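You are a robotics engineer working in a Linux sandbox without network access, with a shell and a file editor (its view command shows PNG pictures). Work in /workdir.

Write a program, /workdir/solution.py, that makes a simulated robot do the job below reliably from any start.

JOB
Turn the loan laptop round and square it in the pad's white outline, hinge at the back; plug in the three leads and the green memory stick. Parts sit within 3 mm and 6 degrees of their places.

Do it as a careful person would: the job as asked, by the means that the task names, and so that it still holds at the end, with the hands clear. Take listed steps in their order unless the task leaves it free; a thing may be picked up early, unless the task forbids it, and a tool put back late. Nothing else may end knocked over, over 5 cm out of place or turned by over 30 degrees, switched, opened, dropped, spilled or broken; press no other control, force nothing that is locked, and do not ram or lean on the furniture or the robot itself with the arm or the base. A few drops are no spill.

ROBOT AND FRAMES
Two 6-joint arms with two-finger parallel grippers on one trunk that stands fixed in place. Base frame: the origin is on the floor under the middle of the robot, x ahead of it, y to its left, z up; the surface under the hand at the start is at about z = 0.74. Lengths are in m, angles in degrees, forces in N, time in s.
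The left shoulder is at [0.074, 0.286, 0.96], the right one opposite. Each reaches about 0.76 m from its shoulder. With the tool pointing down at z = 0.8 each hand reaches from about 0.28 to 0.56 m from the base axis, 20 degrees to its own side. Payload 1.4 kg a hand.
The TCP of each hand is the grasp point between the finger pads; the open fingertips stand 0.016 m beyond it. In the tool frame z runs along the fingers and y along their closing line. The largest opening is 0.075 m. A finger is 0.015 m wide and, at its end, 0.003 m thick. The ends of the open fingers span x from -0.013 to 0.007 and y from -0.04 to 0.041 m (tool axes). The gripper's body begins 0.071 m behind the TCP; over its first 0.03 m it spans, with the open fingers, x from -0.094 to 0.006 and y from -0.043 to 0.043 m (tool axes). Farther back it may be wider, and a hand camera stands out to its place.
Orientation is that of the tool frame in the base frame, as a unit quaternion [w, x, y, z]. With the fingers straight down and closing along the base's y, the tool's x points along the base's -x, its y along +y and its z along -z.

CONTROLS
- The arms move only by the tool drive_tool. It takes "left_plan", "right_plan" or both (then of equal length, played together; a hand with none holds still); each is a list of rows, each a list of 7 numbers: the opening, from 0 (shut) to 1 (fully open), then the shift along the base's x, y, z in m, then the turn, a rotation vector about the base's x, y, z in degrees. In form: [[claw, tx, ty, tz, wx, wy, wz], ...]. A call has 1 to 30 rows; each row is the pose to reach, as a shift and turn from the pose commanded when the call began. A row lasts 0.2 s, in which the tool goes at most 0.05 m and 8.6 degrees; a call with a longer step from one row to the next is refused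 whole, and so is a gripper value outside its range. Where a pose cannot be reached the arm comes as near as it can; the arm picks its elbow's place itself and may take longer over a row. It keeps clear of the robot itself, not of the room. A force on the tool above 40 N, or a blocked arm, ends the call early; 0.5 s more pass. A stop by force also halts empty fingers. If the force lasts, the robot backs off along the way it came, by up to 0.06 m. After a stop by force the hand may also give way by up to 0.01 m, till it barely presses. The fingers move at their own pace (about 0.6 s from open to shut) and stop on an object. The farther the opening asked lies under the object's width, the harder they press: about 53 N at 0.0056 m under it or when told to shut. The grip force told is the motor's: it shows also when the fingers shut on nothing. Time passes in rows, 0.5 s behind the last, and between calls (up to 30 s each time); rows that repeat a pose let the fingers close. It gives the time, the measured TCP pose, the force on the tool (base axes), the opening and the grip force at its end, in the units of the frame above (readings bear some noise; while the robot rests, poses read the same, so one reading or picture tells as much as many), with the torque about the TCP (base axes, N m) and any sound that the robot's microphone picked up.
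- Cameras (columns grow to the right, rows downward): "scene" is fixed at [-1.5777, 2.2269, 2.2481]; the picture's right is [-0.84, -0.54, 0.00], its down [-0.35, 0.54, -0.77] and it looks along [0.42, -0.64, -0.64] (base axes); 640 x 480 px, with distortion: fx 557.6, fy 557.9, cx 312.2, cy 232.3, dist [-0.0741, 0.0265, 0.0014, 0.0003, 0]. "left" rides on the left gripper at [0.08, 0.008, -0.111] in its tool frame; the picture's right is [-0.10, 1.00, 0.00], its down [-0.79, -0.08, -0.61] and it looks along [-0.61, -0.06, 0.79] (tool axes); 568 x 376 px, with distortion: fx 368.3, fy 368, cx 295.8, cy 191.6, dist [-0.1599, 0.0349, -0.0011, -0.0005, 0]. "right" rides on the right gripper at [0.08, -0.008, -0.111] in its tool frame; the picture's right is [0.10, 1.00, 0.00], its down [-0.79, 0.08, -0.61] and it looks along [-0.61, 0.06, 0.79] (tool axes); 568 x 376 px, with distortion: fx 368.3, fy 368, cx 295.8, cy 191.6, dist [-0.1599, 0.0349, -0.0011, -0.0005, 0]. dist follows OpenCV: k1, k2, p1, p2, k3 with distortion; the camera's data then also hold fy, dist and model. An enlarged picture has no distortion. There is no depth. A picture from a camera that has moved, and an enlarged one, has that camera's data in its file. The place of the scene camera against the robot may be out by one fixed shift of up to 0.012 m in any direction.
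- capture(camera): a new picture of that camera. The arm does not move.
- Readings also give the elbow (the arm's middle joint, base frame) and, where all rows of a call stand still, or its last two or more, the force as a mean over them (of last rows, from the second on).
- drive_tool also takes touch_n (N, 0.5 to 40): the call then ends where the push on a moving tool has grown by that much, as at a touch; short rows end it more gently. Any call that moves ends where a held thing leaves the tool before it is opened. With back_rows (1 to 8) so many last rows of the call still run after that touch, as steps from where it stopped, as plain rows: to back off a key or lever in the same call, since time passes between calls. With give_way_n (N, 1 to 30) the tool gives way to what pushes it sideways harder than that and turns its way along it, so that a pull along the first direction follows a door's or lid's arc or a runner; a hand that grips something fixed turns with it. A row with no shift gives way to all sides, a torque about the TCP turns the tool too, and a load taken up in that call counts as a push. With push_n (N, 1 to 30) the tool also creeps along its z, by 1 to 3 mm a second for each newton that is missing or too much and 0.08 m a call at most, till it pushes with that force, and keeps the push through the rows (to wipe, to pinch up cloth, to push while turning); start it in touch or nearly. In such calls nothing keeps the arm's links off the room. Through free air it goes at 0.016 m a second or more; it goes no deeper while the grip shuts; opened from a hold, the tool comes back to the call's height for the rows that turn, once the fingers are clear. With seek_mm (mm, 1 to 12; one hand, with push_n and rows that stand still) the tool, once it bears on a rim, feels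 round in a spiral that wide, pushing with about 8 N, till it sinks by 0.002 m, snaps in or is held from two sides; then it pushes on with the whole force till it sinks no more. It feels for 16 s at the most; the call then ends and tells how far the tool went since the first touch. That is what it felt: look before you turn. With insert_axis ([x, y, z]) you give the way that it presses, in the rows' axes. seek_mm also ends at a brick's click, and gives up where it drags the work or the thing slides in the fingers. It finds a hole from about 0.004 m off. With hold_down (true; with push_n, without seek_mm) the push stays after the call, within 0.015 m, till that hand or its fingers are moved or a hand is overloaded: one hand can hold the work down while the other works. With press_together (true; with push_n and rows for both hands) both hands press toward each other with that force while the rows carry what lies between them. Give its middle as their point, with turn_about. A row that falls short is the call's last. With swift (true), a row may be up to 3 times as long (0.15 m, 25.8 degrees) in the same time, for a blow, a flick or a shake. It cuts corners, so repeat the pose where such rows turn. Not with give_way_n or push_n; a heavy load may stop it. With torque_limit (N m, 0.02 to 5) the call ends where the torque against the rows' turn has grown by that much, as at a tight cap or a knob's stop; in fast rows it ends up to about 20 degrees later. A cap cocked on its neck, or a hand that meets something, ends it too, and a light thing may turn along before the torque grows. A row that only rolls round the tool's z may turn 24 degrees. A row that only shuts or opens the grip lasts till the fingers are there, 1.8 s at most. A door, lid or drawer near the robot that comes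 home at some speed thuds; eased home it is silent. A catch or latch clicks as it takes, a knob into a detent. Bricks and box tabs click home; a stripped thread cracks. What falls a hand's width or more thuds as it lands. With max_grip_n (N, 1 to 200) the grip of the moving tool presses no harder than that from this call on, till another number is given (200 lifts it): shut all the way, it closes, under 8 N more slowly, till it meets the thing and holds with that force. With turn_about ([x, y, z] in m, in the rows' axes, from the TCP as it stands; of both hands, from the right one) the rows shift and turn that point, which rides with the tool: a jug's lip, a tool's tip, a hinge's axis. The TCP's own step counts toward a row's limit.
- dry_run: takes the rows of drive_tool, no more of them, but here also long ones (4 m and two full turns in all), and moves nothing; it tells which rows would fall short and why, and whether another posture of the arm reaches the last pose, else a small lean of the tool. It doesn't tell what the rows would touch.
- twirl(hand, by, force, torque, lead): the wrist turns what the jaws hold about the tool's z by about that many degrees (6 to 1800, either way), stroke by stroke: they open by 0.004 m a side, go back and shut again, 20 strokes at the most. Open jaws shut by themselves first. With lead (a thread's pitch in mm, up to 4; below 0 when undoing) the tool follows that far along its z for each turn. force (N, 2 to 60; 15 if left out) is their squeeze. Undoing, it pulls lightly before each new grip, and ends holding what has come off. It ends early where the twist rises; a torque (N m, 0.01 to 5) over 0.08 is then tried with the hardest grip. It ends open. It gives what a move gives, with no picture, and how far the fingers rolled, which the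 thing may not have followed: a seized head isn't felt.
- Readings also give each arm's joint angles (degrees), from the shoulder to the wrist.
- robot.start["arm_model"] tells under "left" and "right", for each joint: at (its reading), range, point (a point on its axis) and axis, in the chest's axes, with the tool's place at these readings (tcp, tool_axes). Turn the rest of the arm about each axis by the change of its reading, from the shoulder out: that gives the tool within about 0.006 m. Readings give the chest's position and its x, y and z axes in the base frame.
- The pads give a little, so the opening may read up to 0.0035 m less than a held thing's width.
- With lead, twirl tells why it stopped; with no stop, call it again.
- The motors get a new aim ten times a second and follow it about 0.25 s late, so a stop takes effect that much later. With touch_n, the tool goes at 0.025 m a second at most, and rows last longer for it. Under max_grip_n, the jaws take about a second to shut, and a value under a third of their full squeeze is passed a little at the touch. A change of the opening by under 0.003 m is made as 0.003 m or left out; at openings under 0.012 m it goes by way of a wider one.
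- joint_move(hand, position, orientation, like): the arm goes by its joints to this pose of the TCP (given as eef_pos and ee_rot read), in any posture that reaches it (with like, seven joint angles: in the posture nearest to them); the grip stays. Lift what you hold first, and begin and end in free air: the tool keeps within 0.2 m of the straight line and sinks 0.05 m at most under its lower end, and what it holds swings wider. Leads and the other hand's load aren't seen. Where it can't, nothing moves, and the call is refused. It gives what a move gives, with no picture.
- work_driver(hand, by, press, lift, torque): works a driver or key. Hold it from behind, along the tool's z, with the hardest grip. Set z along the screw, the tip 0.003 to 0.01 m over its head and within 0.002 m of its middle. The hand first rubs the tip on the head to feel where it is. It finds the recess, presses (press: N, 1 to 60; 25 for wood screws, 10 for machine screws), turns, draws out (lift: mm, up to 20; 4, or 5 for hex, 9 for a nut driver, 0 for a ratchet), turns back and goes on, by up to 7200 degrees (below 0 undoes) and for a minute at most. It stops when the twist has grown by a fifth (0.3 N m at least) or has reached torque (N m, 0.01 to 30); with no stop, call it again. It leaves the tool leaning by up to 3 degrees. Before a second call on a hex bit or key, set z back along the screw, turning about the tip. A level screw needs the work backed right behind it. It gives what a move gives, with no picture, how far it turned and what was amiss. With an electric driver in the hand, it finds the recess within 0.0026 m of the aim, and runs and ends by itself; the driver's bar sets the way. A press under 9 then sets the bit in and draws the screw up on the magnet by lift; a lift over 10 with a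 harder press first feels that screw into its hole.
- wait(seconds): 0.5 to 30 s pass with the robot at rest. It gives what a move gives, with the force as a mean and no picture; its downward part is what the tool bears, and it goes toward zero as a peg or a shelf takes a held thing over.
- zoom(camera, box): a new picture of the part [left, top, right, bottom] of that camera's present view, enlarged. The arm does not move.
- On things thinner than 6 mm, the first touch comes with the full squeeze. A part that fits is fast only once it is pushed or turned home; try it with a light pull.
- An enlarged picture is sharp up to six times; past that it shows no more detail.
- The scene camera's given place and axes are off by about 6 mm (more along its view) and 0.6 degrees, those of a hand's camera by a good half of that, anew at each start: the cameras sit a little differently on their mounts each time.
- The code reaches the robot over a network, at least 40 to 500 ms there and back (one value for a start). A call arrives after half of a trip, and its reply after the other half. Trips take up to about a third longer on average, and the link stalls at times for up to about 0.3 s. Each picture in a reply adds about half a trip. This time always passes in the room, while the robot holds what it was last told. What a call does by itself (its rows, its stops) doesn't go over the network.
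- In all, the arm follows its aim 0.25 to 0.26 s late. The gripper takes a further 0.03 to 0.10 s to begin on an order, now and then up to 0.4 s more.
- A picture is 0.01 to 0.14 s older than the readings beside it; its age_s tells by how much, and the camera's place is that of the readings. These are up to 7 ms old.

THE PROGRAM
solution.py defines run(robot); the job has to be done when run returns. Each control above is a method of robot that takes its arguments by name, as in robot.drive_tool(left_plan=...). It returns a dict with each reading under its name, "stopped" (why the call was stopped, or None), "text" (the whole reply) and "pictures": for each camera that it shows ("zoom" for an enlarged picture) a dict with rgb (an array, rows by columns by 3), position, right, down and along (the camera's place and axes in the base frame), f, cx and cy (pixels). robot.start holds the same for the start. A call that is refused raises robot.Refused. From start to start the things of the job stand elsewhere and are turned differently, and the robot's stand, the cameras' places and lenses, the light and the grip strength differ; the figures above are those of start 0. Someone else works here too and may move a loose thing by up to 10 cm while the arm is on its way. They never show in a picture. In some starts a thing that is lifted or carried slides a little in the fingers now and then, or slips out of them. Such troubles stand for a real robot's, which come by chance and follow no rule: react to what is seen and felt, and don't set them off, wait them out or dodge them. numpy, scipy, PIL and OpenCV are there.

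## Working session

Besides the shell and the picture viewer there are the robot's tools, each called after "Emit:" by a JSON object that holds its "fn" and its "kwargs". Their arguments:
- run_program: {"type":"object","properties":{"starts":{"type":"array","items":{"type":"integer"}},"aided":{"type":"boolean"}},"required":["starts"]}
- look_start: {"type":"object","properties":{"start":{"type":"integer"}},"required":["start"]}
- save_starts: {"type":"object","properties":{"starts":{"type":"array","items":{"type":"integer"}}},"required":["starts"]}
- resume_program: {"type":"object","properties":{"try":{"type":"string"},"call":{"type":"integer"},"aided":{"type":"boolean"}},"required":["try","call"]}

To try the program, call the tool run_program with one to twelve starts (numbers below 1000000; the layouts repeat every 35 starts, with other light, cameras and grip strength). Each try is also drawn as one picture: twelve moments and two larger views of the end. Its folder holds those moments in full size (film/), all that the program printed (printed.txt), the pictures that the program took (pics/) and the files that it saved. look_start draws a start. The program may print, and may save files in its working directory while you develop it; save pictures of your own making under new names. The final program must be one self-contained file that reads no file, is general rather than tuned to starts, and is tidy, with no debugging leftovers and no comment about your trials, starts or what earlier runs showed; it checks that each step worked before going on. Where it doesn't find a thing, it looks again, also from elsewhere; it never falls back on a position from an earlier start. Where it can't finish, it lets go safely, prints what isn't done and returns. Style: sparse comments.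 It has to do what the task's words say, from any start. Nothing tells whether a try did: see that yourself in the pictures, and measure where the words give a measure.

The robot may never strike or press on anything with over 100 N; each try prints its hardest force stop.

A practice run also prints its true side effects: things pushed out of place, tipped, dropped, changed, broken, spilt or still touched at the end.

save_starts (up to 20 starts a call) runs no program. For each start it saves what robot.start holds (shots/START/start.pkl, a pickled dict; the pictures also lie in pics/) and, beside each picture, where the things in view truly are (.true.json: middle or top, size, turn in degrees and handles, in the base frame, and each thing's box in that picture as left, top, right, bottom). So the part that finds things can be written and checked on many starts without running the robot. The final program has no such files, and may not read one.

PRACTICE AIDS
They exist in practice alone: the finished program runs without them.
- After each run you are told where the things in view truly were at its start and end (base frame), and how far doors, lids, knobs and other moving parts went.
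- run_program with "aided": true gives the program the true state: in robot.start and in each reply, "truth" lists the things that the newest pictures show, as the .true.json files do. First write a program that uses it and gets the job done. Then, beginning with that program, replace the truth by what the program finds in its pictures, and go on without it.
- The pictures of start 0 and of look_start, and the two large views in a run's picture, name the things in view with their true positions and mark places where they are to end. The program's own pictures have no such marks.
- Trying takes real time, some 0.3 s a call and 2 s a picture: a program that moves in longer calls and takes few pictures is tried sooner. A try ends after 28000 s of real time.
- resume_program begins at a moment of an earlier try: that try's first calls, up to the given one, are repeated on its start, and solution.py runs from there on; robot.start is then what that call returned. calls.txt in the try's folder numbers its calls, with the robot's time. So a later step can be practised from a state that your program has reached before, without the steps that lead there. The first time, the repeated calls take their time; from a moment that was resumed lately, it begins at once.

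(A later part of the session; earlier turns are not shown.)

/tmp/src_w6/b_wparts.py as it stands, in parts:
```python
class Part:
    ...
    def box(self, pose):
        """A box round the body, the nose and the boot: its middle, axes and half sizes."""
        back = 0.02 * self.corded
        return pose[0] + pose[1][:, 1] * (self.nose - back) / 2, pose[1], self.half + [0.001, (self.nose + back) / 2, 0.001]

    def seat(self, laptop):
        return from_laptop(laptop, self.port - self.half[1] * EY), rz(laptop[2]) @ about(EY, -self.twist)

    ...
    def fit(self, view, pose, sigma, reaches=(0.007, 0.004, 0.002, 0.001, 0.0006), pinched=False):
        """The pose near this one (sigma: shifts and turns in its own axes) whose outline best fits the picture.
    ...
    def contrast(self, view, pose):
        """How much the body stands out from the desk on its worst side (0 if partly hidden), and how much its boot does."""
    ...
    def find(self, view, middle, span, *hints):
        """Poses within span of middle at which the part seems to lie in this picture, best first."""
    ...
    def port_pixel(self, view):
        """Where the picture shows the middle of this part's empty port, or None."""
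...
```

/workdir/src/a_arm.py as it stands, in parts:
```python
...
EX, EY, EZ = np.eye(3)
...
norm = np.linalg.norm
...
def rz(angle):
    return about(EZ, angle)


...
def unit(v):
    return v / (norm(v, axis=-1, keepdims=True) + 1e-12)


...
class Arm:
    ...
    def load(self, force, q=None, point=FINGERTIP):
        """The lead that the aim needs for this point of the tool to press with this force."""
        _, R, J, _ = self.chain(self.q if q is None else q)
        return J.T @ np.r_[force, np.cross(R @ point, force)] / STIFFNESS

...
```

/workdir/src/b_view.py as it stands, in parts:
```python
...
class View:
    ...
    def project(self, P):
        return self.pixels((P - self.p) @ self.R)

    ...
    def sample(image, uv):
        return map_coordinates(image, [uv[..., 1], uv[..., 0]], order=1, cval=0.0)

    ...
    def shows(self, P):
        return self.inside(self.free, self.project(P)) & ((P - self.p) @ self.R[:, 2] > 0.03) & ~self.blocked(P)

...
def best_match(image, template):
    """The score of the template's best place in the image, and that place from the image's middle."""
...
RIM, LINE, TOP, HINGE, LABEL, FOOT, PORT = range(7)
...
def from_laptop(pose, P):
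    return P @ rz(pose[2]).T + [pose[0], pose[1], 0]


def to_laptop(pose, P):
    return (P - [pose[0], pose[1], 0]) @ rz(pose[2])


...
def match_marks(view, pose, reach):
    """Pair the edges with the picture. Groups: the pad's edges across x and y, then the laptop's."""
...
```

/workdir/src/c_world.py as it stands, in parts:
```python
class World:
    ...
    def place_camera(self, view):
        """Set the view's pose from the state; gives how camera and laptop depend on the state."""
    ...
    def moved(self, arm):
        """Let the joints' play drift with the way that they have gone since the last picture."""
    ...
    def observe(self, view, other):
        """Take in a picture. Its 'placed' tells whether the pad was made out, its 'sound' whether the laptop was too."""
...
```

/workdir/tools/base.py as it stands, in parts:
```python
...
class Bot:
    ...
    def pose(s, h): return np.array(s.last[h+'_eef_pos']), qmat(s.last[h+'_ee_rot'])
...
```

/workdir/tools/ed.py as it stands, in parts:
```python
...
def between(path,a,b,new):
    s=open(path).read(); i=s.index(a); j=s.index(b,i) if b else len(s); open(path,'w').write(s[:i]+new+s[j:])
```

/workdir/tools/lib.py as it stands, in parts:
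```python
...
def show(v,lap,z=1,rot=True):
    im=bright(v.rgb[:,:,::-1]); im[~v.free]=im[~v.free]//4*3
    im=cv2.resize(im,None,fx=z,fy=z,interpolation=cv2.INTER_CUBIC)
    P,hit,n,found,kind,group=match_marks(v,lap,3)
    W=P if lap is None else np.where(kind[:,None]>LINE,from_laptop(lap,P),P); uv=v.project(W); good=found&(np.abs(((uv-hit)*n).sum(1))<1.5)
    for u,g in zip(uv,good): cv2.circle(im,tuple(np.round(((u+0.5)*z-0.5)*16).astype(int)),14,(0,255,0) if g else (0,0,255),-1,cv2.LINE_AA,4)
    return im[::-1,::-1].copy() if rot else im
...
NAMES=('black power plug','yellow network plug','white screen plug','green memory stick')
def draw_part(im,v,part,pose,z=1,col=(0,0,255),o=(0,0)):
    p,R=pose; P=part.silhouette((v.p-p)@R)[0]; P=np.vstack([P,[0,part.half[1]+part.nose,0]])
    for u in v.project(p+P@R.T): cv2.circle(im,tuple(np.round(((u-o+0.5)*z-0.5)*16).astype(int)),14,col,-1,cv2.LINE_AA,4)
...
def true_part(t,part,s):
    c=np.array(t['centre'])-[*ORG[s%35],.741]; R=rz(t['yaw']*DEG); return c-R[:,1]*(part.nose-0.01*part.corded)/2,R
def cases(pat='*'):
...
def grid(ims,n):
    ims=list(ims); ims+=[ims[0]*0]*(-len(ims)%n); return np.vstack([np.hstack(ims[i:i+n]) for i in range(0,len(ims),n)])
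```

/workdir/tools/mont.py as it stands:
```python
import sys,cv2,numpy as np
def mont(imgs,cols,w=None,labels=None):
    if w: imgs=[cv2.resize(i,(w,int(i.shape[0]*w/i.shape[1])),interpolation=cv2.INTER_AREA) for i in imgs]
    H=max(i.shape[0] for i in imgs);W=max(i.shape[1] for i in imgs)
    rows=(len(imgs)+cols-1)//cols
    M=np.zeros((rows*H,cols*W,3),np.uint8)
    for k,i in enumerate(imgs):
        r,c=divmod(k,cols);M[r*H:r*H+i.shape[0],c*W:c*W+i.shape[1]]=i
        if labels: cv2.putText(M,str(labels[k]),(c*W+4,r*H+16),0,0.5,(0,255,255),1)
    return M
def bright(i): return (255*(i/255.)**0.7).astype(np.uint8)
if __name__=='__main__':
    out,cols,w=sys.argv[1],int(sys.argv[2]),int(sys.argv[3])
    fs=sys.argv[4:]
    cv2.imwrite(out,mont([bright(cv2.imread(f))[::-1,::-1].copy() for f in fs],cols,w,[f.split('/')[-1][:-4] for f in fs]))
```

View /tmp/a.png

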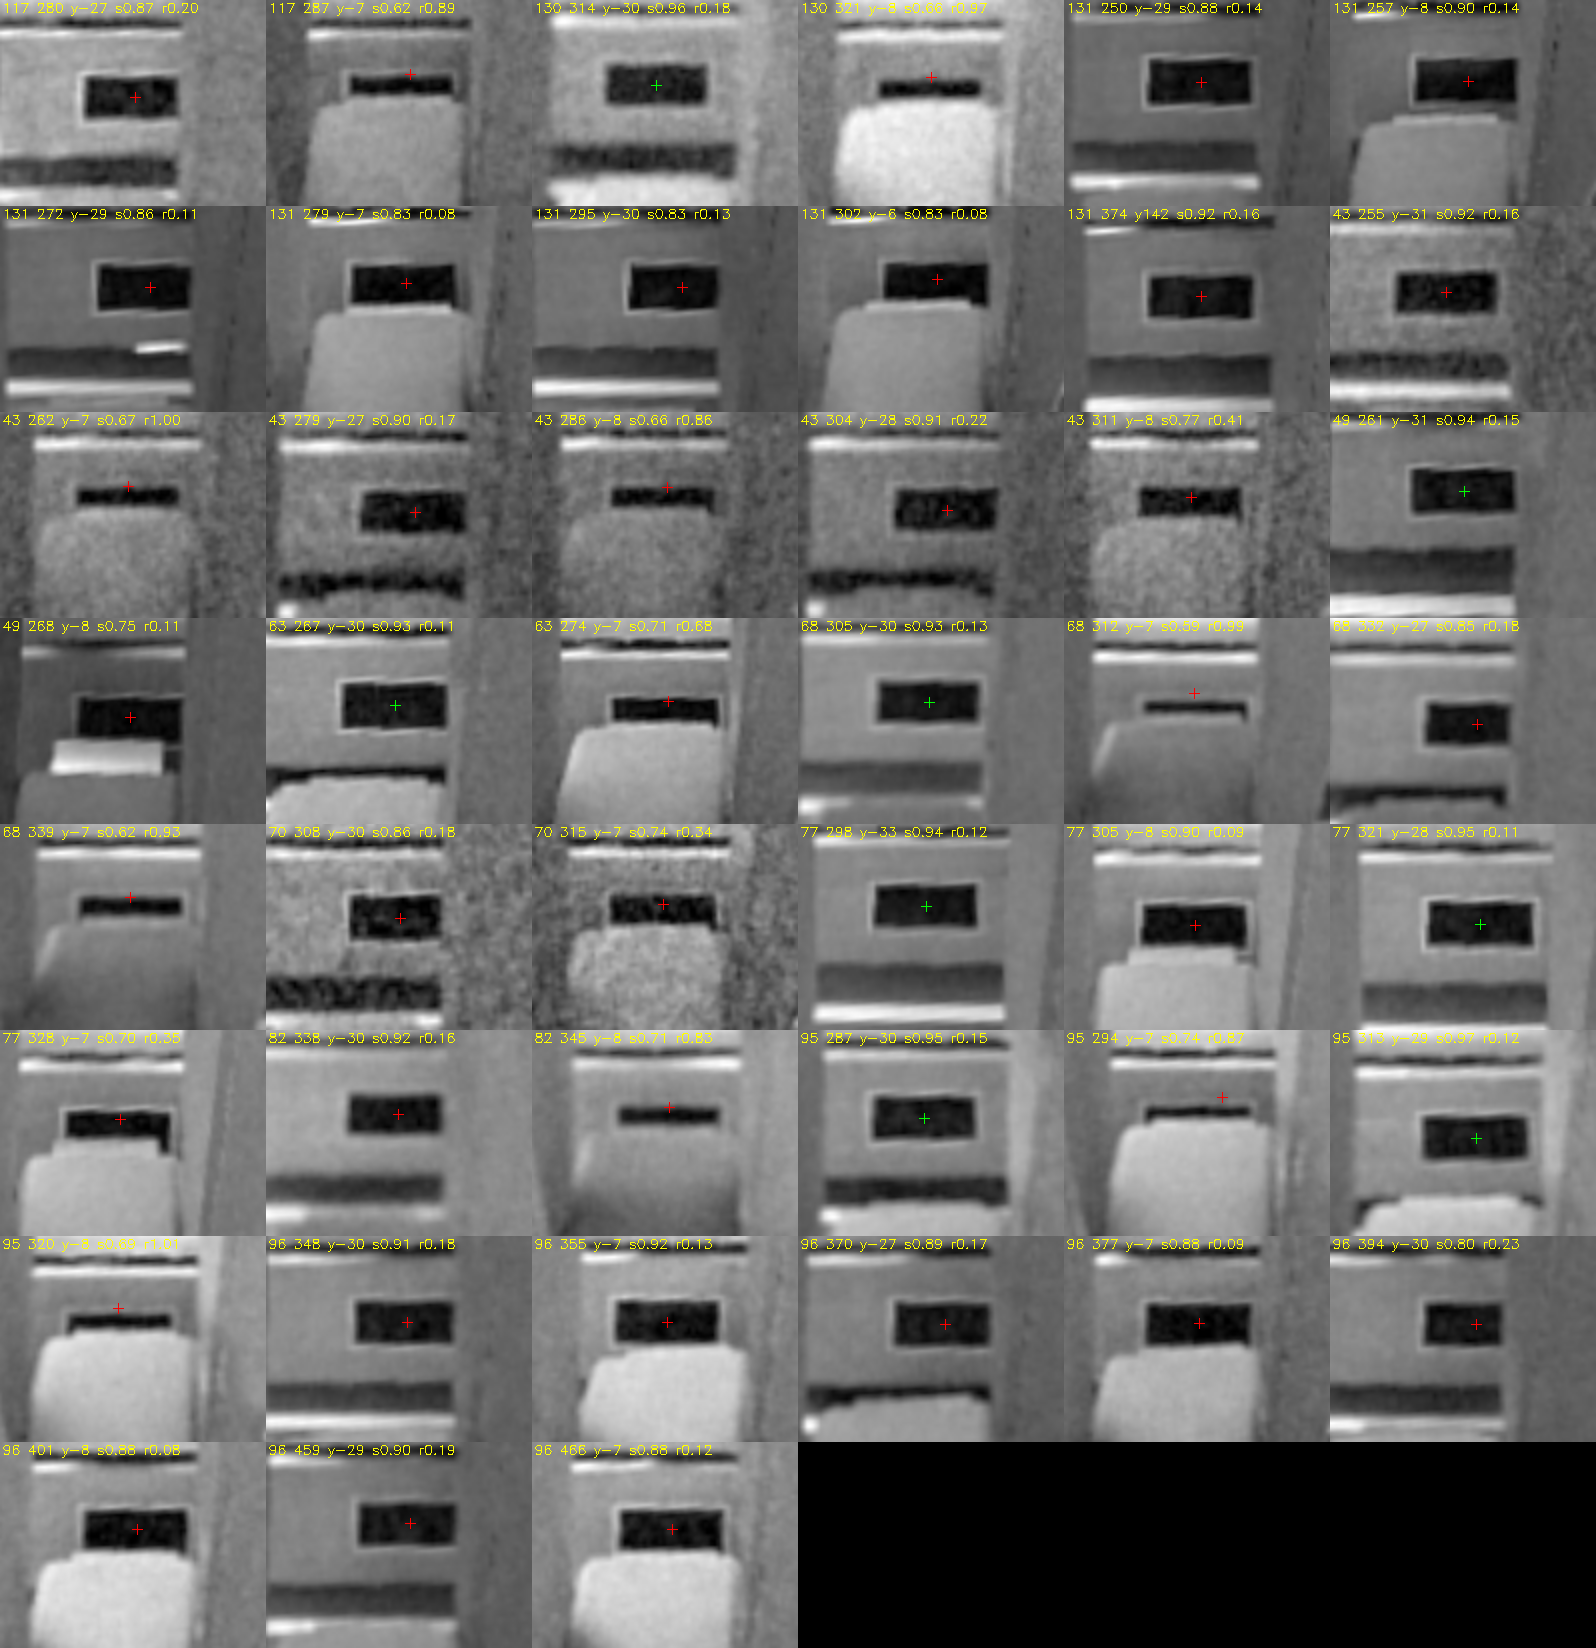

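```bash
cd /workdir; cat > /tmp/t.py <<'E'
from lib import *
for pat,idx in (('030_start96',(115,121,348,443)),('030_start131',None)):
  for o,make in cases(pat):
    if (idx and o['i'] in idx) or (not idx and not o['res'][0] and o['i']<300):
        w,v,other=make(); w.observe(v,other)
        print(o['run'],o['i'],'level',round(v.level),'hues',round(v.grey_hue,2),round(v.pad_hue,2))
        P,hit,n,found,kind,group=match_marks(v,w.laptop,6)
        W=np.where(kind[:,None]>LINE,from_laptop(w.laptop,P),P); uv=v.project(W)
        for k in range(6):
          for g in range(4):
            for s in (-1,1):
              m=(kind==k)&(group==g)&(np.sign(P[:,g%2])==s)
              if m.sum()>5 and found[m].mean()<0.6:
                f=lambda d:np.array([np.median(v.sample(v.soft[...,c],uv[m]+d*n[m])) for c in range(3)])
                print('   ',k,g,s,m.sum(),found[m].sum(),f(6),f(-6))
E
./py /tmp/t.py
```

```text
030_start96 115 level 40 hues -0.38 0.09
    0 0 -1 67 0 [29.4 26.8 19.7] [32.  29.1 22.8]
030_start96 121 level 41 hues -0.37 0.08
    0 0 -1 82 0 [28.1 26.  20.2] [31.4 28.1 20.6]
    5 3 -1 13 1 [50.1 49.4 42.2] [42.3 39.9 31.4]
030_start96 348 level 32 hues -0.38 0.01
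    0 0 -1 21 0 [13.1 14.2 12.3] [33.3 28.9 19.4]
    3 2 1 8 3 [52.6 56.4 53.5] [86.6 78.3 58.7]
    5 3 -1 9 0 [34.2 31.9 25.6] [33.1 30.8 21.8]
030_start96 443 level 54 hues -0.36 0.12
    0 0 1 10 0 [103.8  98.1  81. ] [134.1 120.8  92.6]
030_start131 75 level 67 hues -0.31 0.17
030_start131 82 level 36 hues -0.33 0.14
    0 0 -1 52 0 [11.9 13.7 13.3] [21.2 19.  13.7]
    5 3 -1 10 1 [25.1 27.9 26.2] [47.2 44.1 35.6]
030_start131 120 level 44 hues -0.32 0.13
    0 0 -1 37 8 [34.  33.6 29.1] [44.6 39.3 30.2]
    2 2 -1 40 0 [39.2 35.7 28.3] [63.2 57.8 44. ]
030_start131 124 level 58 hues -0.32 0.17
030_start131 134 level 47 hues -0.32 0.1
    0 0 -1 29 0 [15.5 16.8 15.6] [40.6 35.7 26.4]
    5 3 -1 12 0 [55.3 56.1 50.2] [49.6 46.7 38.1]
030_start131 173 level 59 hues -0.32 0.16
030_start131 183 level 39 hues -0.32 0.13
    0 0 -1 24 0 [12.3 13.9 13.4] [33.7 29.5 21.7]
    5 3 -1 9 0 [35.2 37.6 34.8] [38.  35.9 29.7]
030_start131 190 level 48 hues -0.31 0.09
    0 0 -1 26 0 [14.7 15.7 14.9] [38.8 34.4 26. ]
030_start131 237 level 47 hues -0.3 0.07
    0 0 -1 17 0 [20.1 20.  17.4] [81.7 74.3 57.8]
    2 2 -1 36 2 [24.5 24.6 21.7] [106.7  98.5  76.2]
    5 3 -1 11 0 [55.  56.7 51.9] [47.  44.5 36. ]
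030_start131 246 level 41 hues -0.31 0.06
030_start131 250 level 30 hues -0.31 0.09
    0 0 -1 22 0 [14.  15.6 14.9] [35.9 31.8 23.4]
    0 1 -1 29 17 [23.9 25.1 23.5] [71.9 65.8 51.1]
    1 1 -1 11 5 [21.3 23.8 22.1] [26.7 24.8 21. ]
    3 2 1 14 4 [53.6 57.9 55.5] [88.7 81.  63.4]
    5 3 -1 9 0 [25.7 25.2 21.8] [26.9 24.7 17.9]
030_start131 257 level 33 hues -0.31 0.1
    0 0 -1 24 0 [16.5 18.3 17.4] [39.9 35.  26.4]
    1 1 -1 12 5 [26.4 28.7 27. ] [43.7 41.8 34.9]
    3 2 1 16 6 [60.9 64.7 61.4] [100.3  91.8  72. ]
    5 3 -1 11 2 [34.3 34.2 28.4] [21.3 19.9 15.3]
030_start131 272 level 29 hues -0.31 0.09
    0 0 -1 21 0 [13.7 15.2 14.6] [35.7 31.3 23.2]
    3 2 1 13 6 [54.7 55.8 50.1] [88.4 80.7 63.2]
    5 3 -1 9 0 [24.4 24.3 20.6] [26.4 22.9 17.2]
030_start131 279 level 31 hues -0.32 0.1
    0 0 -1 25 0 [14.2 15.8 15.3] [36.2 31.5 23.7]
    1 1 -1 12 7 [22.9 24.8 23.5] [45.7 44.2 37.2]
    3 2 1 18 9 [54.7 58.7 55.9] [90.6 82.8 64.6]
    5 3 -1 11 1 [32.7 32.2 26.8] [19.7 18.5 14.3]
030_start131 295 level 28 hues -0.32 0.09
    0 0 -1 21 0 [12.6 13.9 13.3] [33.2 29.1 21.4]
    1 1 -1 10 3 [20.2 21.9 20.6] [29.3 27.8 22.7]
    3 2 1 12 4 [52.  53.3 48. ] [83.6 76.4 59.8]
    5 3 -1 9 0 [22.5 22.3 18.9] [24.8 21.6 15.7]
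```

```bash
cd /workdir; ./sh 030_start131 1 900 'creep\|  F ' | grep -v ' F \|fit' | awk '$1>300' | cut -c1-150 | head -40;  cut -c1-150 runs/030_start131/printed.txt | uniq -c
```

```text
302 look right 0 0 0 lap [-0.5 0. ] 0.3 true ([-1., -0.], 0.0)
302 held [ -74.6 -199.3 13.6] ([ -75., -202., 11.], 0.0, 90) nose [-1.2 -6.4 3.1]
306 lined [-0.7 0. ] [ 0.5 2.3 -0.6] twist 0 q [ 49.3 20.5 140. -3.5 73.2 -39.9]
317 !!! None stopped in row 5 (right hand): the arm was blocked; the commanded pose is now the measured one
319 TROUBLE
330 look right 1 1 0 lap [-0.9 0.9] 0.2 true ([-1., -0.], 0.0)
333 look right 1 1 0 lap [-1.1 0.9] 0.1 true ([-1., -0.], 0.0)
333 ===== green memory stick
336 look left 1 1 0 lap [-1.1 0.9] 0.1 true ([-1., -0.], 0.0)
343 look right 0 0 0 lap [-1.1 0.9] 0.1 true ([-1., -0.], 0.0)
343 scan [-157.8 -466. 292.5] 0.69
346 look right 0 0 0 lap [-1.1 0.9] 0.1 true ([-1., -0.], 0.0)
349 look right 0 0 0 lap [-1.1 0.9] 0.1 true ([-1., -0.], 0.0)
350 hover [ -74.1 -354.9 3.5] ([-143.3, -385.4, 3.6], 7) ([-143.4, -388. , 4. ], 7.0, 90) (-25, 0, True)
355 take True 0.0521 [-152.9 -382.1 4. ] miss [-3.2 -0.9 2.8]
363 look right 1 1 1 lap [-1.7 1.2] -0.1 true ([-1., -0.], 0.0)
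364 hover [ -66. -285. 4.] ([ -63.3, -289.1, 3.5], 0) ([ -63., -291., 4.], 0.0, 90) (22, 0, False)
369 take True 0.017 [ -66.3 -292.7 -1.7] miss [-3. -2.1 -0.2]
370 look right 1 1 1 lap [-1.5 1.3] 0.0 true ([-1., -0.], 0.0)
370 held [ -66.3 -289.1 3.5] ([ -67., -291., 4.], 0.0, 90) nose [ 8.6 -97.4 -6.4]
371 gauged [ -66.9 -289.7 4.3] ([ -67., -291., 4.], 0.0, 90)
374 look right 1 1 0 lap [-56.4 -65. ] -90.2 true ([-1., -0.], 0.0)
374 held [ -76.2 -219.7 12. ] ([ -76., -222., 11.], 0.0, 89) nose [198.2 141.8 0.8]
375 TROUBLE
382 TROUBLE
382 TROUBLE
382 TROUBLE
382 TROUBLE
382 TROUBLE
382 TROUBLE
382 TROUBLE
382 TROUBLE
382 TROUBLE
382 TROUBLE
382 TROUBLE
382 TROUBLE
382 TROUBLE
382 TROUBLE
382 TROUBLE
382 TROUBLE
      1 Trouble: a move ended early: stopped in row 5 (right hand): the arm was blocked; the commanded pose is now the measured one
      1 Trouble: the laptop has moved
      1 Trouble: a move ended early: right hand out of reach, approached as far as the arm can
     18 Trouble: the laptop could not be seen well enough
      1 Not done: the laptop is not square in the outline.
      1 Not done: the green memory stick is not plugged in.
      1 END lap [-56.4 -65. ] -90.2 true (array([-1., -0.]), 0.0) [1, 1, 1, 0] 515 s 383 calls b12+ y12+ w12+ g12- g12- strokes 6 picks 6 scans 5
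```

```bash
cd /workdir; cat > /tmp/t.py <<'E'
from lib import *
log=pickle.load(open('/workdir/runs/030_start96/log.pkl','rb'))
for i in range(657,704):
    name,kw,r=log[i]
    T={t['name']:t for t in r.get('truth') or []}
    print(i,name,[(v['centre'],v['yaw'],v.get('tilt')) for k,v in T.items() if 'green' in k or k=='loan laptop'],r.get('right_wrist_force'),r.get('left_wrist_force'),r.get('heard'))
E
./py /tmp/t.py | tr -d '[]()'; ./sh 030_start82 1 900 'creep\|  F ' | grep -v ' F \|fit\|stroke' | sed -n '18,40p' | cut -c1-150;  cut -c1-150 runs/030_start82/printed.txt | uniq -c
```

```text
657 drive_tool 0.319, 0.146, 0.751, -90.0, 0, 0.243, -0.043, 0.748, 0.0, 94 -2.2, -4.1, 5.3 0.3, 1.2, 0.5 None
658 drive_tool 0.319, 0.146, 0.751, -90.0, 0, 0.245, -0.04, 0.749, 0.0, 96 -0.2, 1.1, -1.4 1.3, 2.0, 1.1 None
659 drive_tool 0.319, 0.146, 0.751, -90.0, 0, 0.245, -0.04, 0.749, 0.0, 96 -1.1, -5.3, 3.0 0.5, 2.2, -0.5 None
660 drive_tool 0.319, 0.146, 0.751, -90.0, 0, 0.245, -0.039, 0.749, 0.0, 96 -1.8, -8.9, 5.9 0.5, 3.1, -1.2 None
661 drive_tool 0.319, 0.146, 0.751, -90.0, 0, 0.245, -0.039, 0.749, 0.0, 96 -1.0, -8.5, 5.9 0.3, 2.7, 0.1 None
662 drive_tool 0.319, 0.146, 0.751, -90.0, 0, 0.245, -0.039, 0.749, 0.0, 96 -1.7, -12.2, 3.8 1.6, 6.6, 2.4 None
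663 drive_tool 0.319, 0.146, 0.751, -90.0, 0, 0.245, -0.039, 0.749, 0.0, 96 -0.5, -15.3, 4.4 0.2, 9.6, 3.3 None
664 drive_tool 0.319, 0.146, 0.751, -90.0, 0, 0.245, -0.039, 0.749, 0.0, 96 -1.9, -1.8, 2.8 0.1, 0.7, 1.1 None
665 drive_tool 0.318, 0.136, 0.751, -89.0, 0, 0.248, -0.051, 0.749, 0.0, 96 1.8, 4.5, -5.0 0.6, -1.9, -0.1 None
666 drive_tool 0.312, 0.118, 0.751, -88.0, 0, 0.244, -0.071, 0.75, 0.0, 94 2.1, 2.6, -5.6 1.3, -0.1, -0.5 None
667 capture 0.312, 0.118, 0.751, -88.0, 0, 0.244, -0.071, 0.75, 0.0, 94 None None None
668 zoom 0.312, 0.118, 0.751, -88.0, 0, 0.244, -0.071, 0.75, 0.0, 94 None None None
669 drive_tool 0.31, 0.116, 0.751, -88.0, 0, 0.24, -0.072, 0.751, 0.0, 93 2.6, 0.7, -8.3 0.9, -0.6, -0.2 None
670 drive_tool 0.309, 0.117, 0.751, -89.0, 0, 0.238, -0.071, 0.751, -1.0, 93 0.3, -1.8, -6.6 0.0, -0.4, 1.3 None
671 drive_tool 0.309, 0.117, 0.751, -89.0, 0, 0.238, -0.07, 0.751, -1.0, 92 -1.7, -6.7, 4.3 0.6, 0.3, -0.6 None
672 drive_tool 0.309, 0.117, 0.751, -89.0, 0, 0.238, -0.07, 0.751, -1.0, 92 -0.5, -9.7, 9.5 0.4, 0.3, -0.6 None
673 drive_tool 0.311, 0.126, 0.751, -90.0, 0, 0.238, -0.059, 0.751, -1.0, 93 -1.8, -6.7, 5.5 0.1, 0.4, -1.1 None
674 capture 0.311, 0.126, 0.751, -90.0, 0, 0.238, -0.059, 0.751, -1.0, 93 None None None
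675 drive_tool 0.311, 0.126, 0.751, -90.0, 0, 0.238, -0.059, 0.75, 0.0, 94 1.7, 2.5, -5.7 0.7, -0.3, -0.4 None
676 drive_tool 0.313, 0.125, 0.752, -89.0, 0, 0.241, -0.061, 0.751, 0.0, 94 0.4, 2.7, -8.1 0.6, 0.5, -0.4 None
677 drive_tool 0.313, 0.125, 0.753, -89.0, 1, 0.242, -0.062, 0.754, 0.0, 94 2.5, 4.0, -7.9 1.4, 1.0, -0.4 None
678 drive_tool 0.313, 0.125, 0.753, -89.0, 1, 0.242, -0.062, 0.754, 0.0, 94 1.6, 3.1, -8.0 1.0, -0.1, -0.2 None
679 drive_tool 0.313, 0.125, 0.753, -89.0, 1, 0.242, -0.062, 0.754, 0.0, 94 2.2, 2.7, -7.1 0.7, 0.0, 0.3 None
680 drive_tool 0.313, 0.125, 0.753, -89.0, 1, 0.242, -0.062, 0.754, 0.0, 94 1.2, 2.3, -8.2 1.3, 1.1, -1.0 None
681 drive_tool 0.313, 0.125, 0.753, -89.0, 1, 0.242, -0.062, 0.754, 0.0, 94 0.9, 2.0, -8.3 0.9, 0.5, -0.3 None
682 drive_tool 0.313, 0.125, 0.753, -89.0, 1, 0.242, -0.062, 0.754, 0.0, 94 1.4, 2.1, -8.1 0.7, -0.3, 0.3 None
683 drive_tool 0.313, 0.125, 0.753, -89.0, 1, 0.242, -0.062, 0.754, 0.0, 94 1.7, 2.4, -7.9 1.3, -0.1, 0.7 None
684 drive_tool 0.313, 0.125, 0.753, -89.0, 1, 0.242, -0.062, 0.754, 0.0, 94 2.0, 2.3, -8.2 0.5, 0.8, -0.3 None
685 drive_tool 0.313, 0.125, 0.753, -89.0, 1, 0.242, -0.062, 0.754, 0.0, 94 1.3, 2.1, -7.8 0.2, -0.1, -0.2 None
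686 drive_tool 0.313, 0.125, 0.753, -89.0, 1, 0.242, -0.062, 0.754, 0.0, 94 0.8, 2.6, -8.4 0.6, -0.3, -0.5 None
687 drive_tool 0.313, 0.125, 0.753, -89.0, 1, 0.242, -0.061, 0.754, 0.0, 94 1.4, 2.9, -8.2 0.6, 0.0, -0.1 None
688 drive_tool 0.313, 0.125, 0.753, -89.0, 1, 0.242, -0.061, 0.754, 0.0, 94 1.7, 2.0, -7.7 0.1, 0.7, 0.3 None
689 drive_tool 0.313, 0.125, 0.753, -89.0, 1, 0.242, -0.061, 0.754, 0.0, 94 2.5, 1.7, -8.6 1.1, 0.1, -0.4 None
690 drive_tool 0.313, 0.125, 0.753, -89.0, 1, 0.242, -0.061, 0.754, 0.0, 94 2.0, 1.7, -8.6 1.0, -0.2, 0.2 None
691 drive_tool 0.313, 0.125, 0.753, -89.0, 1, 0.241, -0.061, 0.755, 0.0, 94 0.9, 2.4, -7.7 1.3, -0.2, 0.7 None
692 drive_tool 0.312, 0.125, 0.753, -89.0, 1, 0.24, -0.06, 0.755, 0.0, 94 1.5, 1.1, -9.3 -0.1, 0.1, -0.2 None
693 drive_tool 0.311, 0.126, 0.752, -90.0, 0, 0.238, -0.059, 0.753, 0.0, 94 -2.1, -3.9, -5.0 -0.5, 0.4, 0.1 None
694 drive_tool 0.314, 0.131, 0.753, -90.0, 1, 0.242, -0.054, 0.755, 0.0, 95 -0.2, -3.6, -8.7 1.2, 3.2, 0.2 None
695 drive_tool 0.312, 0.133, 0.751, -90.0, 0, 0.237, -0.051, 0.75, 1.0, 94 -1.5, -12.3, -2.7 1.2, 5.5, 2.7 None
696 drive_tool 0.312, 0.133, 0.751, -90.0, 0, 0.237, -0.051, 0.75, 0.0, 94 -4.5, -18.8, 3.3 -0.5, 9.3, 1.6 None
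697 drive_tool 0.312, 0.133, 0.751, -90.0, 0, 0.237, -0.051, 0.75, 0.0, 94 -5.2, -22.2, 5.3 -0.8, 12.6, 5.1 None
698 drive_tool 0.312, 0.133, 0.751, -91.0, 0, 0.237, -0.05, 0.75, 0.0, 94 -2.9, -27.1, 5.8 1.0, 16.5, 7.2 None
699 drive_tool 0.312, 0.133, 0.751, -91.0, 0, 0.237, -0.046, 0.75, 0.0, 94 -1.6, -29.1, 7.8 -0.1, 18.9, 4.7 snap
700 drive_tool 0.313, 0.136, 0.751, -90.0, 0, 0.238, -0.043, 0.75, 0.0, 94 -0.2, -1.9, 4.5 -0.4, -0.2, 0.1 None
701 drive_tool 0.313, 0.136, 0.751, -90.0, 0, 0.238, -0.043, 0.75, 0.0, 94 0.1, -1.9, 5.1 0.3, -0.2, 0.0 None
702 drive_tool 0.313, 0.136, 0.751, -90.0, 0, 0.238, -0.043, 0.751, 0.0, 94 -2.0, -0.7, -0.2 0.5, -0.3, -1.2 None
703 drive_tool 0.313, 0.136, 0.751, -90.0, 0, 0.238, -0.043, 0.751, 0.0, 94 -0.9, -0.5, -1.8 0.4, 0.6, -0.5 None
121 scan [ -92.1 -314.6 270.4] 0.61
124 look right 1 1 0 lap [ 0.9 -0.5] -0.0 true ([1., 0.], 0.0)
124 hover [ 153.3 -303. 5.5] None ([ 154., -303., 5.], 0.0, 90) (30, -28, False)
129 look right 1 1 0 lap [ 0.9 -0.6] -0.0 true ([1., 0.], 0.0)
129 scan [ -82.3 -383.5 260.3] 0.36
129 TROUBLE
134 look right 1 1 0 lap [ 0.8 -0.8] -0.0 true ([1., 0.], 0.0)
134 ===== black power lead
138 look left 0 0 0 lap [ 0.8 -0.8] -0.0 true ([1., 0.], 0.0)
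145 look right 1 1 0 lap [ 0.8 -0.8] -0.1 true ([1., 0.], 0.0)
145 scan [ -92.5 -316. 267.5] 0.55
148 look right 1 1 0 lap [ 0.8 -0.8] -0.0 true ([1., 0.], 0.0)
148 hover [ 153.5 -303. 5.5] None ([ 154., -303., 5.], 0.0, 90) (30, -28, False)
148 TROUBLE
153 look right 1 1 0 lap [ 0.7 -0.6] -0.1 true ([1., 0.], 0.0)
153 ===== black power lead
157 look left 0 0 0 lap [ 0.7 -0.6] -0.1 true ([1., 0.], 0.0)
164 look right 1 1 0 lap [ 0.8 -0.7] -0.1 true ([1., 0.], 0.0)
164 scan [ -91.4 -314.1 265.6] 0.55
167 look right 1 1 0 lap [ 0.8 -0.7] -0.1 true ([1., 0.], 0.0)
167 hover [ 153.3 -302.9 5.4] None ([ 154., -303., 5.], 0.0, 90) (30, -28, False)
167 TROUBLE
172 look right 1 1 0 lap [ 0.8 -0.5] -0.1 true ([1., 0.], 0.0)
      5 Trouble: the right hand found no place to look from
      1 Not done: the black power lead is not plugged in.
      1 END lap [ 0.9 -0.5] -0.1 true (array([ 1., -1.]), 0.0) [0, 1, 1, 1] 569 s 378 calls y12+ w9+ g15+ strokes 10 picks 3 scans 10
```

```bash
cd /workdir; cat > /tmp/t.py <<'E'
from lib import *
ims=[]
for o,make in cases('030_start82'):
    t=o['T'].get(NAMES[0]); 
    if t: print(o['i'],t['centre'],t['yaw'],end=' | ')
    if o['i'] in (121,124,129,148):
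        w,v,other=make(); w.observe(v,other); p=w.parts[0]; pose=true_part(t,p,82)
        im=show(v,w.laptop,1.4,False); draw_part(im,v,p,pose,1.4); ims.append(im[::-1,::-1].copy())
        f,share=p.fit(v,pose,p.LYING); print('\n',o['i'],share,p.contrast(v,f),len(p.find(v,pose[0],0.12,pose)))
cv2.imwrite('/tmp/a.png',grid(ims,2))
E
./py /tmp/t.py; grep -h "PRESS.*MISS" runs/02[6-9]*/trace.txt runs/030*/trace.txt | sed 's/.*\] *\[//; s/\]//' | awk '{printf "%s ", $2}'
```

```text
7 [0.674, -0.258, 0.746] 0.0 | 10 [0.674, -0.258, 0.746] 0.0 | 18 [0.674, -0.258, 0.746] 0.0 | 27 [0.674, -0.258, 0.746] 0.0 | 36 [0.674, -0.258, 0.746] 0.0 | 45 [0.674, -0.258, 0.746] 0.0 | 53 [0.674, -0.258, 0.746] 0.0 | 61 [0.674, -0.258, 0.746] 0.0 | 69 [0.674, -0.258, 0.746] 0.0 | 77 [0.674, -0.258, 0.746] 0.0 | 80 [0.674, -0.258, 0.746] 0.0 | 97 [0.674, -0.258, 0.746] 0.0 | 100 [0.674, -0.258, 0.746] 0.0 | 111 [0.674, -0.258, 0.746] 0.0 | 114 [0.674, -0.258, 0.746] 0.0 | 121 [0.674, -0.258, 0.746] 0.0 | 
 121 0.7790697674418605 [1.1 1.3] 1
124 [0.674, -0.258, 0.746] 0.0 | 
 124 0.8863636363636364 [0.  1.2] 0
129 [0.674, -0.258, 0.746] 0.0 | 
 129 0.7906976744186046 [0.  1.4] 0
134 [0.674, -0.258, 0.746] 0.0 | 138 [0.674, -0.258, 0.746] 0.0 | 145 [0.674, -0.258, 0.746] 0.0 | 148 [0.674, -0.258, 0.746] 0.0 | 
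 148 0.875 [0.  1.1] 0
153 [0.674, -0.258, 0.746] 0.0 | 157 [0.674, -0.258, 0.746] 0.0 | 164 [0.674, -0.258, 0.746] 0.0 | 167 [0.674, -0.258, 0.746] 0.0 | 172 [0.674, -0.258, 0.746] 0.0 | 175 [0.674, -0.258, 0.746] 0.0 | 178 [0.674, -0.258, 0.746] 0.0 | 185 [0.674, -0.258, 0.746] 0.0 | 188 [0.674, -0.258, 0.746] 0.0 | 193 [0.674, -0.258, 0.746] 0.0 | 196 [0.674, -0.258, 0.746] 0.0 | 199 [0.674, -0.258, 0.746] 0.0 | 206 [0.674, -0.258, 0.746] 0.0 | 209 [0.674, -0.258, 0.746] 0.0 | 214 [0.674, -0.258, 0.746] 0.0 | 217 [0.674, -0.258, 0.746] 0.0 | 220 [0.674, -0.258, 0.746] 0.0 | 227 [0.674, -0.258, 0.746] 0.0 | 230 [0.674, -0.258, 0.746] 0.0 | 237 [0.674, -0.258, 0.746] 0.0 | 241 [0.671, -0.245, 0.746] -4.0 | 248 [0.669, -0.23, 0.746] -3.0 | 262 [0.668, -0.211, 0.746] -2.0 | 266 [0.668, -0.211, 0.746] -2.0 | 273 [0.668, -0.211, 0.746] -2.0 | 276 [0.668, -0.211, 0.746] -2.0 | 283 [0.668, -0.211, 0.746] -2.0 | 287 [0.668, -0.211, 0.746] -2.0 | 294 [0.668, -0.211, 0.746] -2.0 | 313 [0.668, -0.211, 0.746] -2.0 | 317 [0.668, -0.211, 0.746] -2.0 | 324 [0.668, -0.211, 0.746] -2.0 | 327 [0.668, -0.211, 0.746] -2.0 | 334 [0.668, -0.211, 0.746] -2.0 | 338 [0.668, -0.211, 0.746] -2.0 | 345 [0.668, -0.211, 0.746] -2.0 | 364 [0.668, -0.211, 0.746] -2.0 | 369 [0.668, -0.211, 0.746] -2.0 | 374 [0.668, -0.211, 0.746] -2.0 | 4.5 2.8 2.4 1.2 2. 4.1 3.5 7.2 0.5 0.8 0.8 0.8 1.7 1.8 1.8 1.3 1.4 0.4 0.8 1.5 0.8 2.4 2.6 1.7 3. 2.1 1.2 2.4 4.1 
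```

View /tmp/a.png

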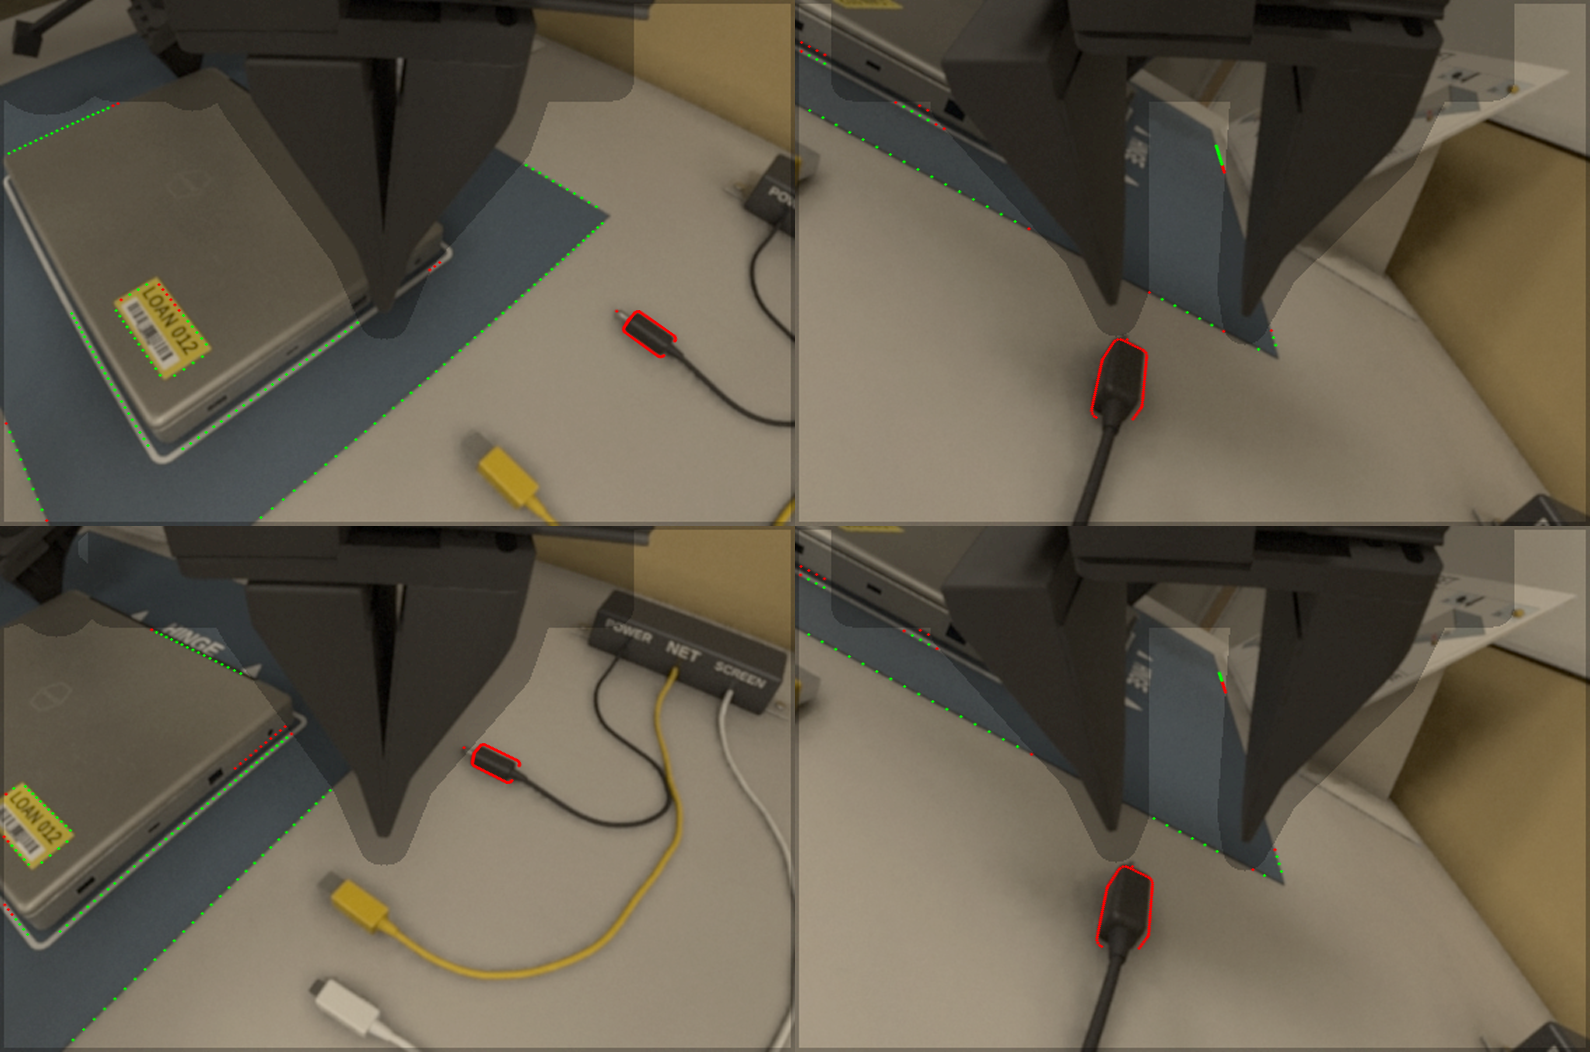

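```bash
cd /workdir; cp -r src /tmp/src_w7; cat > /tmp/e.py <<'E'
from ed import *
between('src/b_wparts.py','    def port_pixel','\n\ndef make_parts','''    def port_pixel(self, view):
        """Where the picture shows the middle of this part's empty port, or None."""
        cell, size, laptop = 0.00025, self.port_size / 2, view.laptop
        way = to_laptop(laptop, view.p) - self.port
        if self.home or norm(way) > 0.3 or unit(way)[1] > -0.5:
            return None
        on_face = lambda u, v: from_laptop(laptop, self.port + np.multiply.outer(u, EX) + np.multiply.outer(v, EZ))
        shade = lambda u, v: view.sample(view.lum, view.project(on_face(u, v)))

        def match(low, high, reach):
            grid = lambda margin: np.meshgrid(*(np.arange(a, b + 1) * cell for a, b in zip(
                ((low - margin) / cell).astype(int), ((high + margin) / cell).astype(int))))
            u, v = grid(0)
            rim = np.hypot(u, v) - size[0] if self.round else np.maximum(np.abs(u) - size[0], np.abs(v) - size[1])
            score, place = best_match(shade(*grid(reach + cell / 100)), np.tanh(rim * view.f[0] / norm(way)))
            du, dv = place * cell
            patch = shade(u + du, v + dv)
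            dark = np.median(patch[rim < 0]) < 0.55 * np.percentile(patch[rim > 0.0005], 10)
            clear = view.shows(on_face(u + du, v + dv)[::len(u) - 1, ::len(u[0]) - 1] - 0.0005 * rz(laptop[2])[:, 1]).all()
            return score * dark, clear, view.project(on_face(du, dv))

        low, high = -size - 0.0015, size + 0.0015
        score, clear, pixel = match(low, high, 0.008)
        if score > (0.88 if clear else 0.93):
            return pixel
        if self.pose:
            # the held part and the nearer finger leave only the port's upper front corner in sight
            score, _, pixel = match(np.array([low[0], size[1] - 0.0015]), np.array([0.002 + self.round * 0.002, high[1]]), 0.005)
            return pixel if score > 0.85 else None
''')
E
./py /tmp/e.py; cat tools/ed.py; sed -n '/def port_pixel/,/^def make/p' src/b_wparts.py | tail -8
```

```text
def sub(path, *pairs):
    s=open(path).read()
    for a,b in pairs:
        assert s.count(a)==1,(path,a,s.count(a))
        s=s.replace(a,b)
    open(path,'w').write(s)
def between(path,a,b,new):
    s=open(path).read(); i=s.index(a); j=s.index(b,i) if b else len(s); open(path,'w').write(s[:i]+new+s[j:])
            return pixel
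        if self.pose:
            # the held part and the nearer finger leave only the port's upper front corner in sight
            score, _, pixel = match(np.array([low[0], size[1] - 0.0015]), np.array([0.002 + self.round * 0.002, high[1]]), 0.005)
            return pixel if score > 0.85 else None


def make_parts():
```

```bash
cd /workdir; cat > /tmp/e.py <<'E'
from ed import *
between('src/b_wparts.py','        def match(low','\n\ndef make_parts','''        def match(low, high, reach):
            grid = lambda n: np.meshgrid(*(np.arange(round(a / cell) - n, round(b / cell) + n + 1) * cell for a, b in zip(low, high)))
            u, v = grid(0)
            rim = np.hypot(u, v) - size[0] if self.round else np.maximum(np.abs(u) - size[0], np.abs(v) - size[1])
            score, place = best_match(shade(*grid(round(reach / cell))), np.tanh(rim * view.f[0] / norm(way)))
            du, dv = place * cell
            patch = shade(u + du, v + dv)
            dark = np.median(patch[rim < 0]) < 0.55 * np.percentile(patch[rim > 0.0005], 10)
            clear = view.shows(on_face(u + du, v + dv)[::len(u) - 1, ::len(u[0]) - 1] - 0.0005 * rz(laptop[2])[:, 1]).all()
            return score * dark, clear, view.project(on_face(du, dv))

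        low, high = -size - 0.0016, size + 0.0016
        score, clear, pixel = match(low, high, 0.008)
        if score > (0.88 if clear else 0.93):
            return pixel
        if self.pose:
            # the held part and the nearer finger may leave only the port's upper front corner in sight
            score, _, pixel = match((low[0], size[1] - 0.0015), (high[0] if self.round else 0.002, high[1]), 0.005)
            DBG.append((score, pixel))
            return pixel if score > 0.85 else None
''')
E
./py /tmp/e.py; cat > /tmp/t.py <<'E'
from lib import *
import lib
DBG=lib.DBG=[]
ims=[]
for o,make in cases('*'):
    if o['want'] and not(o['run']=='030_start96' and o['i']>470):
        w,v,other=make(); w.moved(v.arm); w.place_camera(v); self=[p for p in w.parts if p.colour==o['want'][0]][0]; view=v
        v.boxes=[p.box(p.pose or p.seat(w.laptop)) for p in w.parts if p.pose or p.home]
        DBG.clear(); px=self.port_pixel(v)
        if not DBG: continue
        score,px=DBG[0]; z=4; c=v.project(from_laptop(w.laptop,self.port)); org=c-[22,18]
        im=cv2.warpAffine(v.lum,np.array([[z,0,(0.5-org[0])*z-0.5],[0,z,(0.5-org[1])*z-0.5]]),(176,144),flags=cv2.INTER_CUBIC)
        im=cv2.cvtColor((255*(im.clip(0)/im.max())**0.7).astype(np.uint8),8)
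        d=px-c; s=self.port_size/2
        pts=v.project(from_laptop(w.laptop,self.port+np.array([[-1,0,-1],[1,0,-1],[1,0,1],[-1,0,1]])*[s[0],0,s[1]]))+d
        for u in pts: cv2.circle(im,tuple(np.round(((u-org+0.5)*z-0.5)*16).astype(int)),24,(0,255,0) if score>0.85 else (0,0,255),-1,cv2.LINE_AA,4)
        im=im[::-1,::-1].copy(); cv2.putText(im,f"{o['run'][9:]} {o['i']} {self.colour[0]} {o['want'][1][1]:.0f} {score:.2f}",(2,12),0,0.42,(0,255,255),1); ims.append(im)
print(len(ims)); cv2.imwrite('/tmp/a.png',grid(ims,10))
E
./py /tmp/t.py
```

```text
189
```

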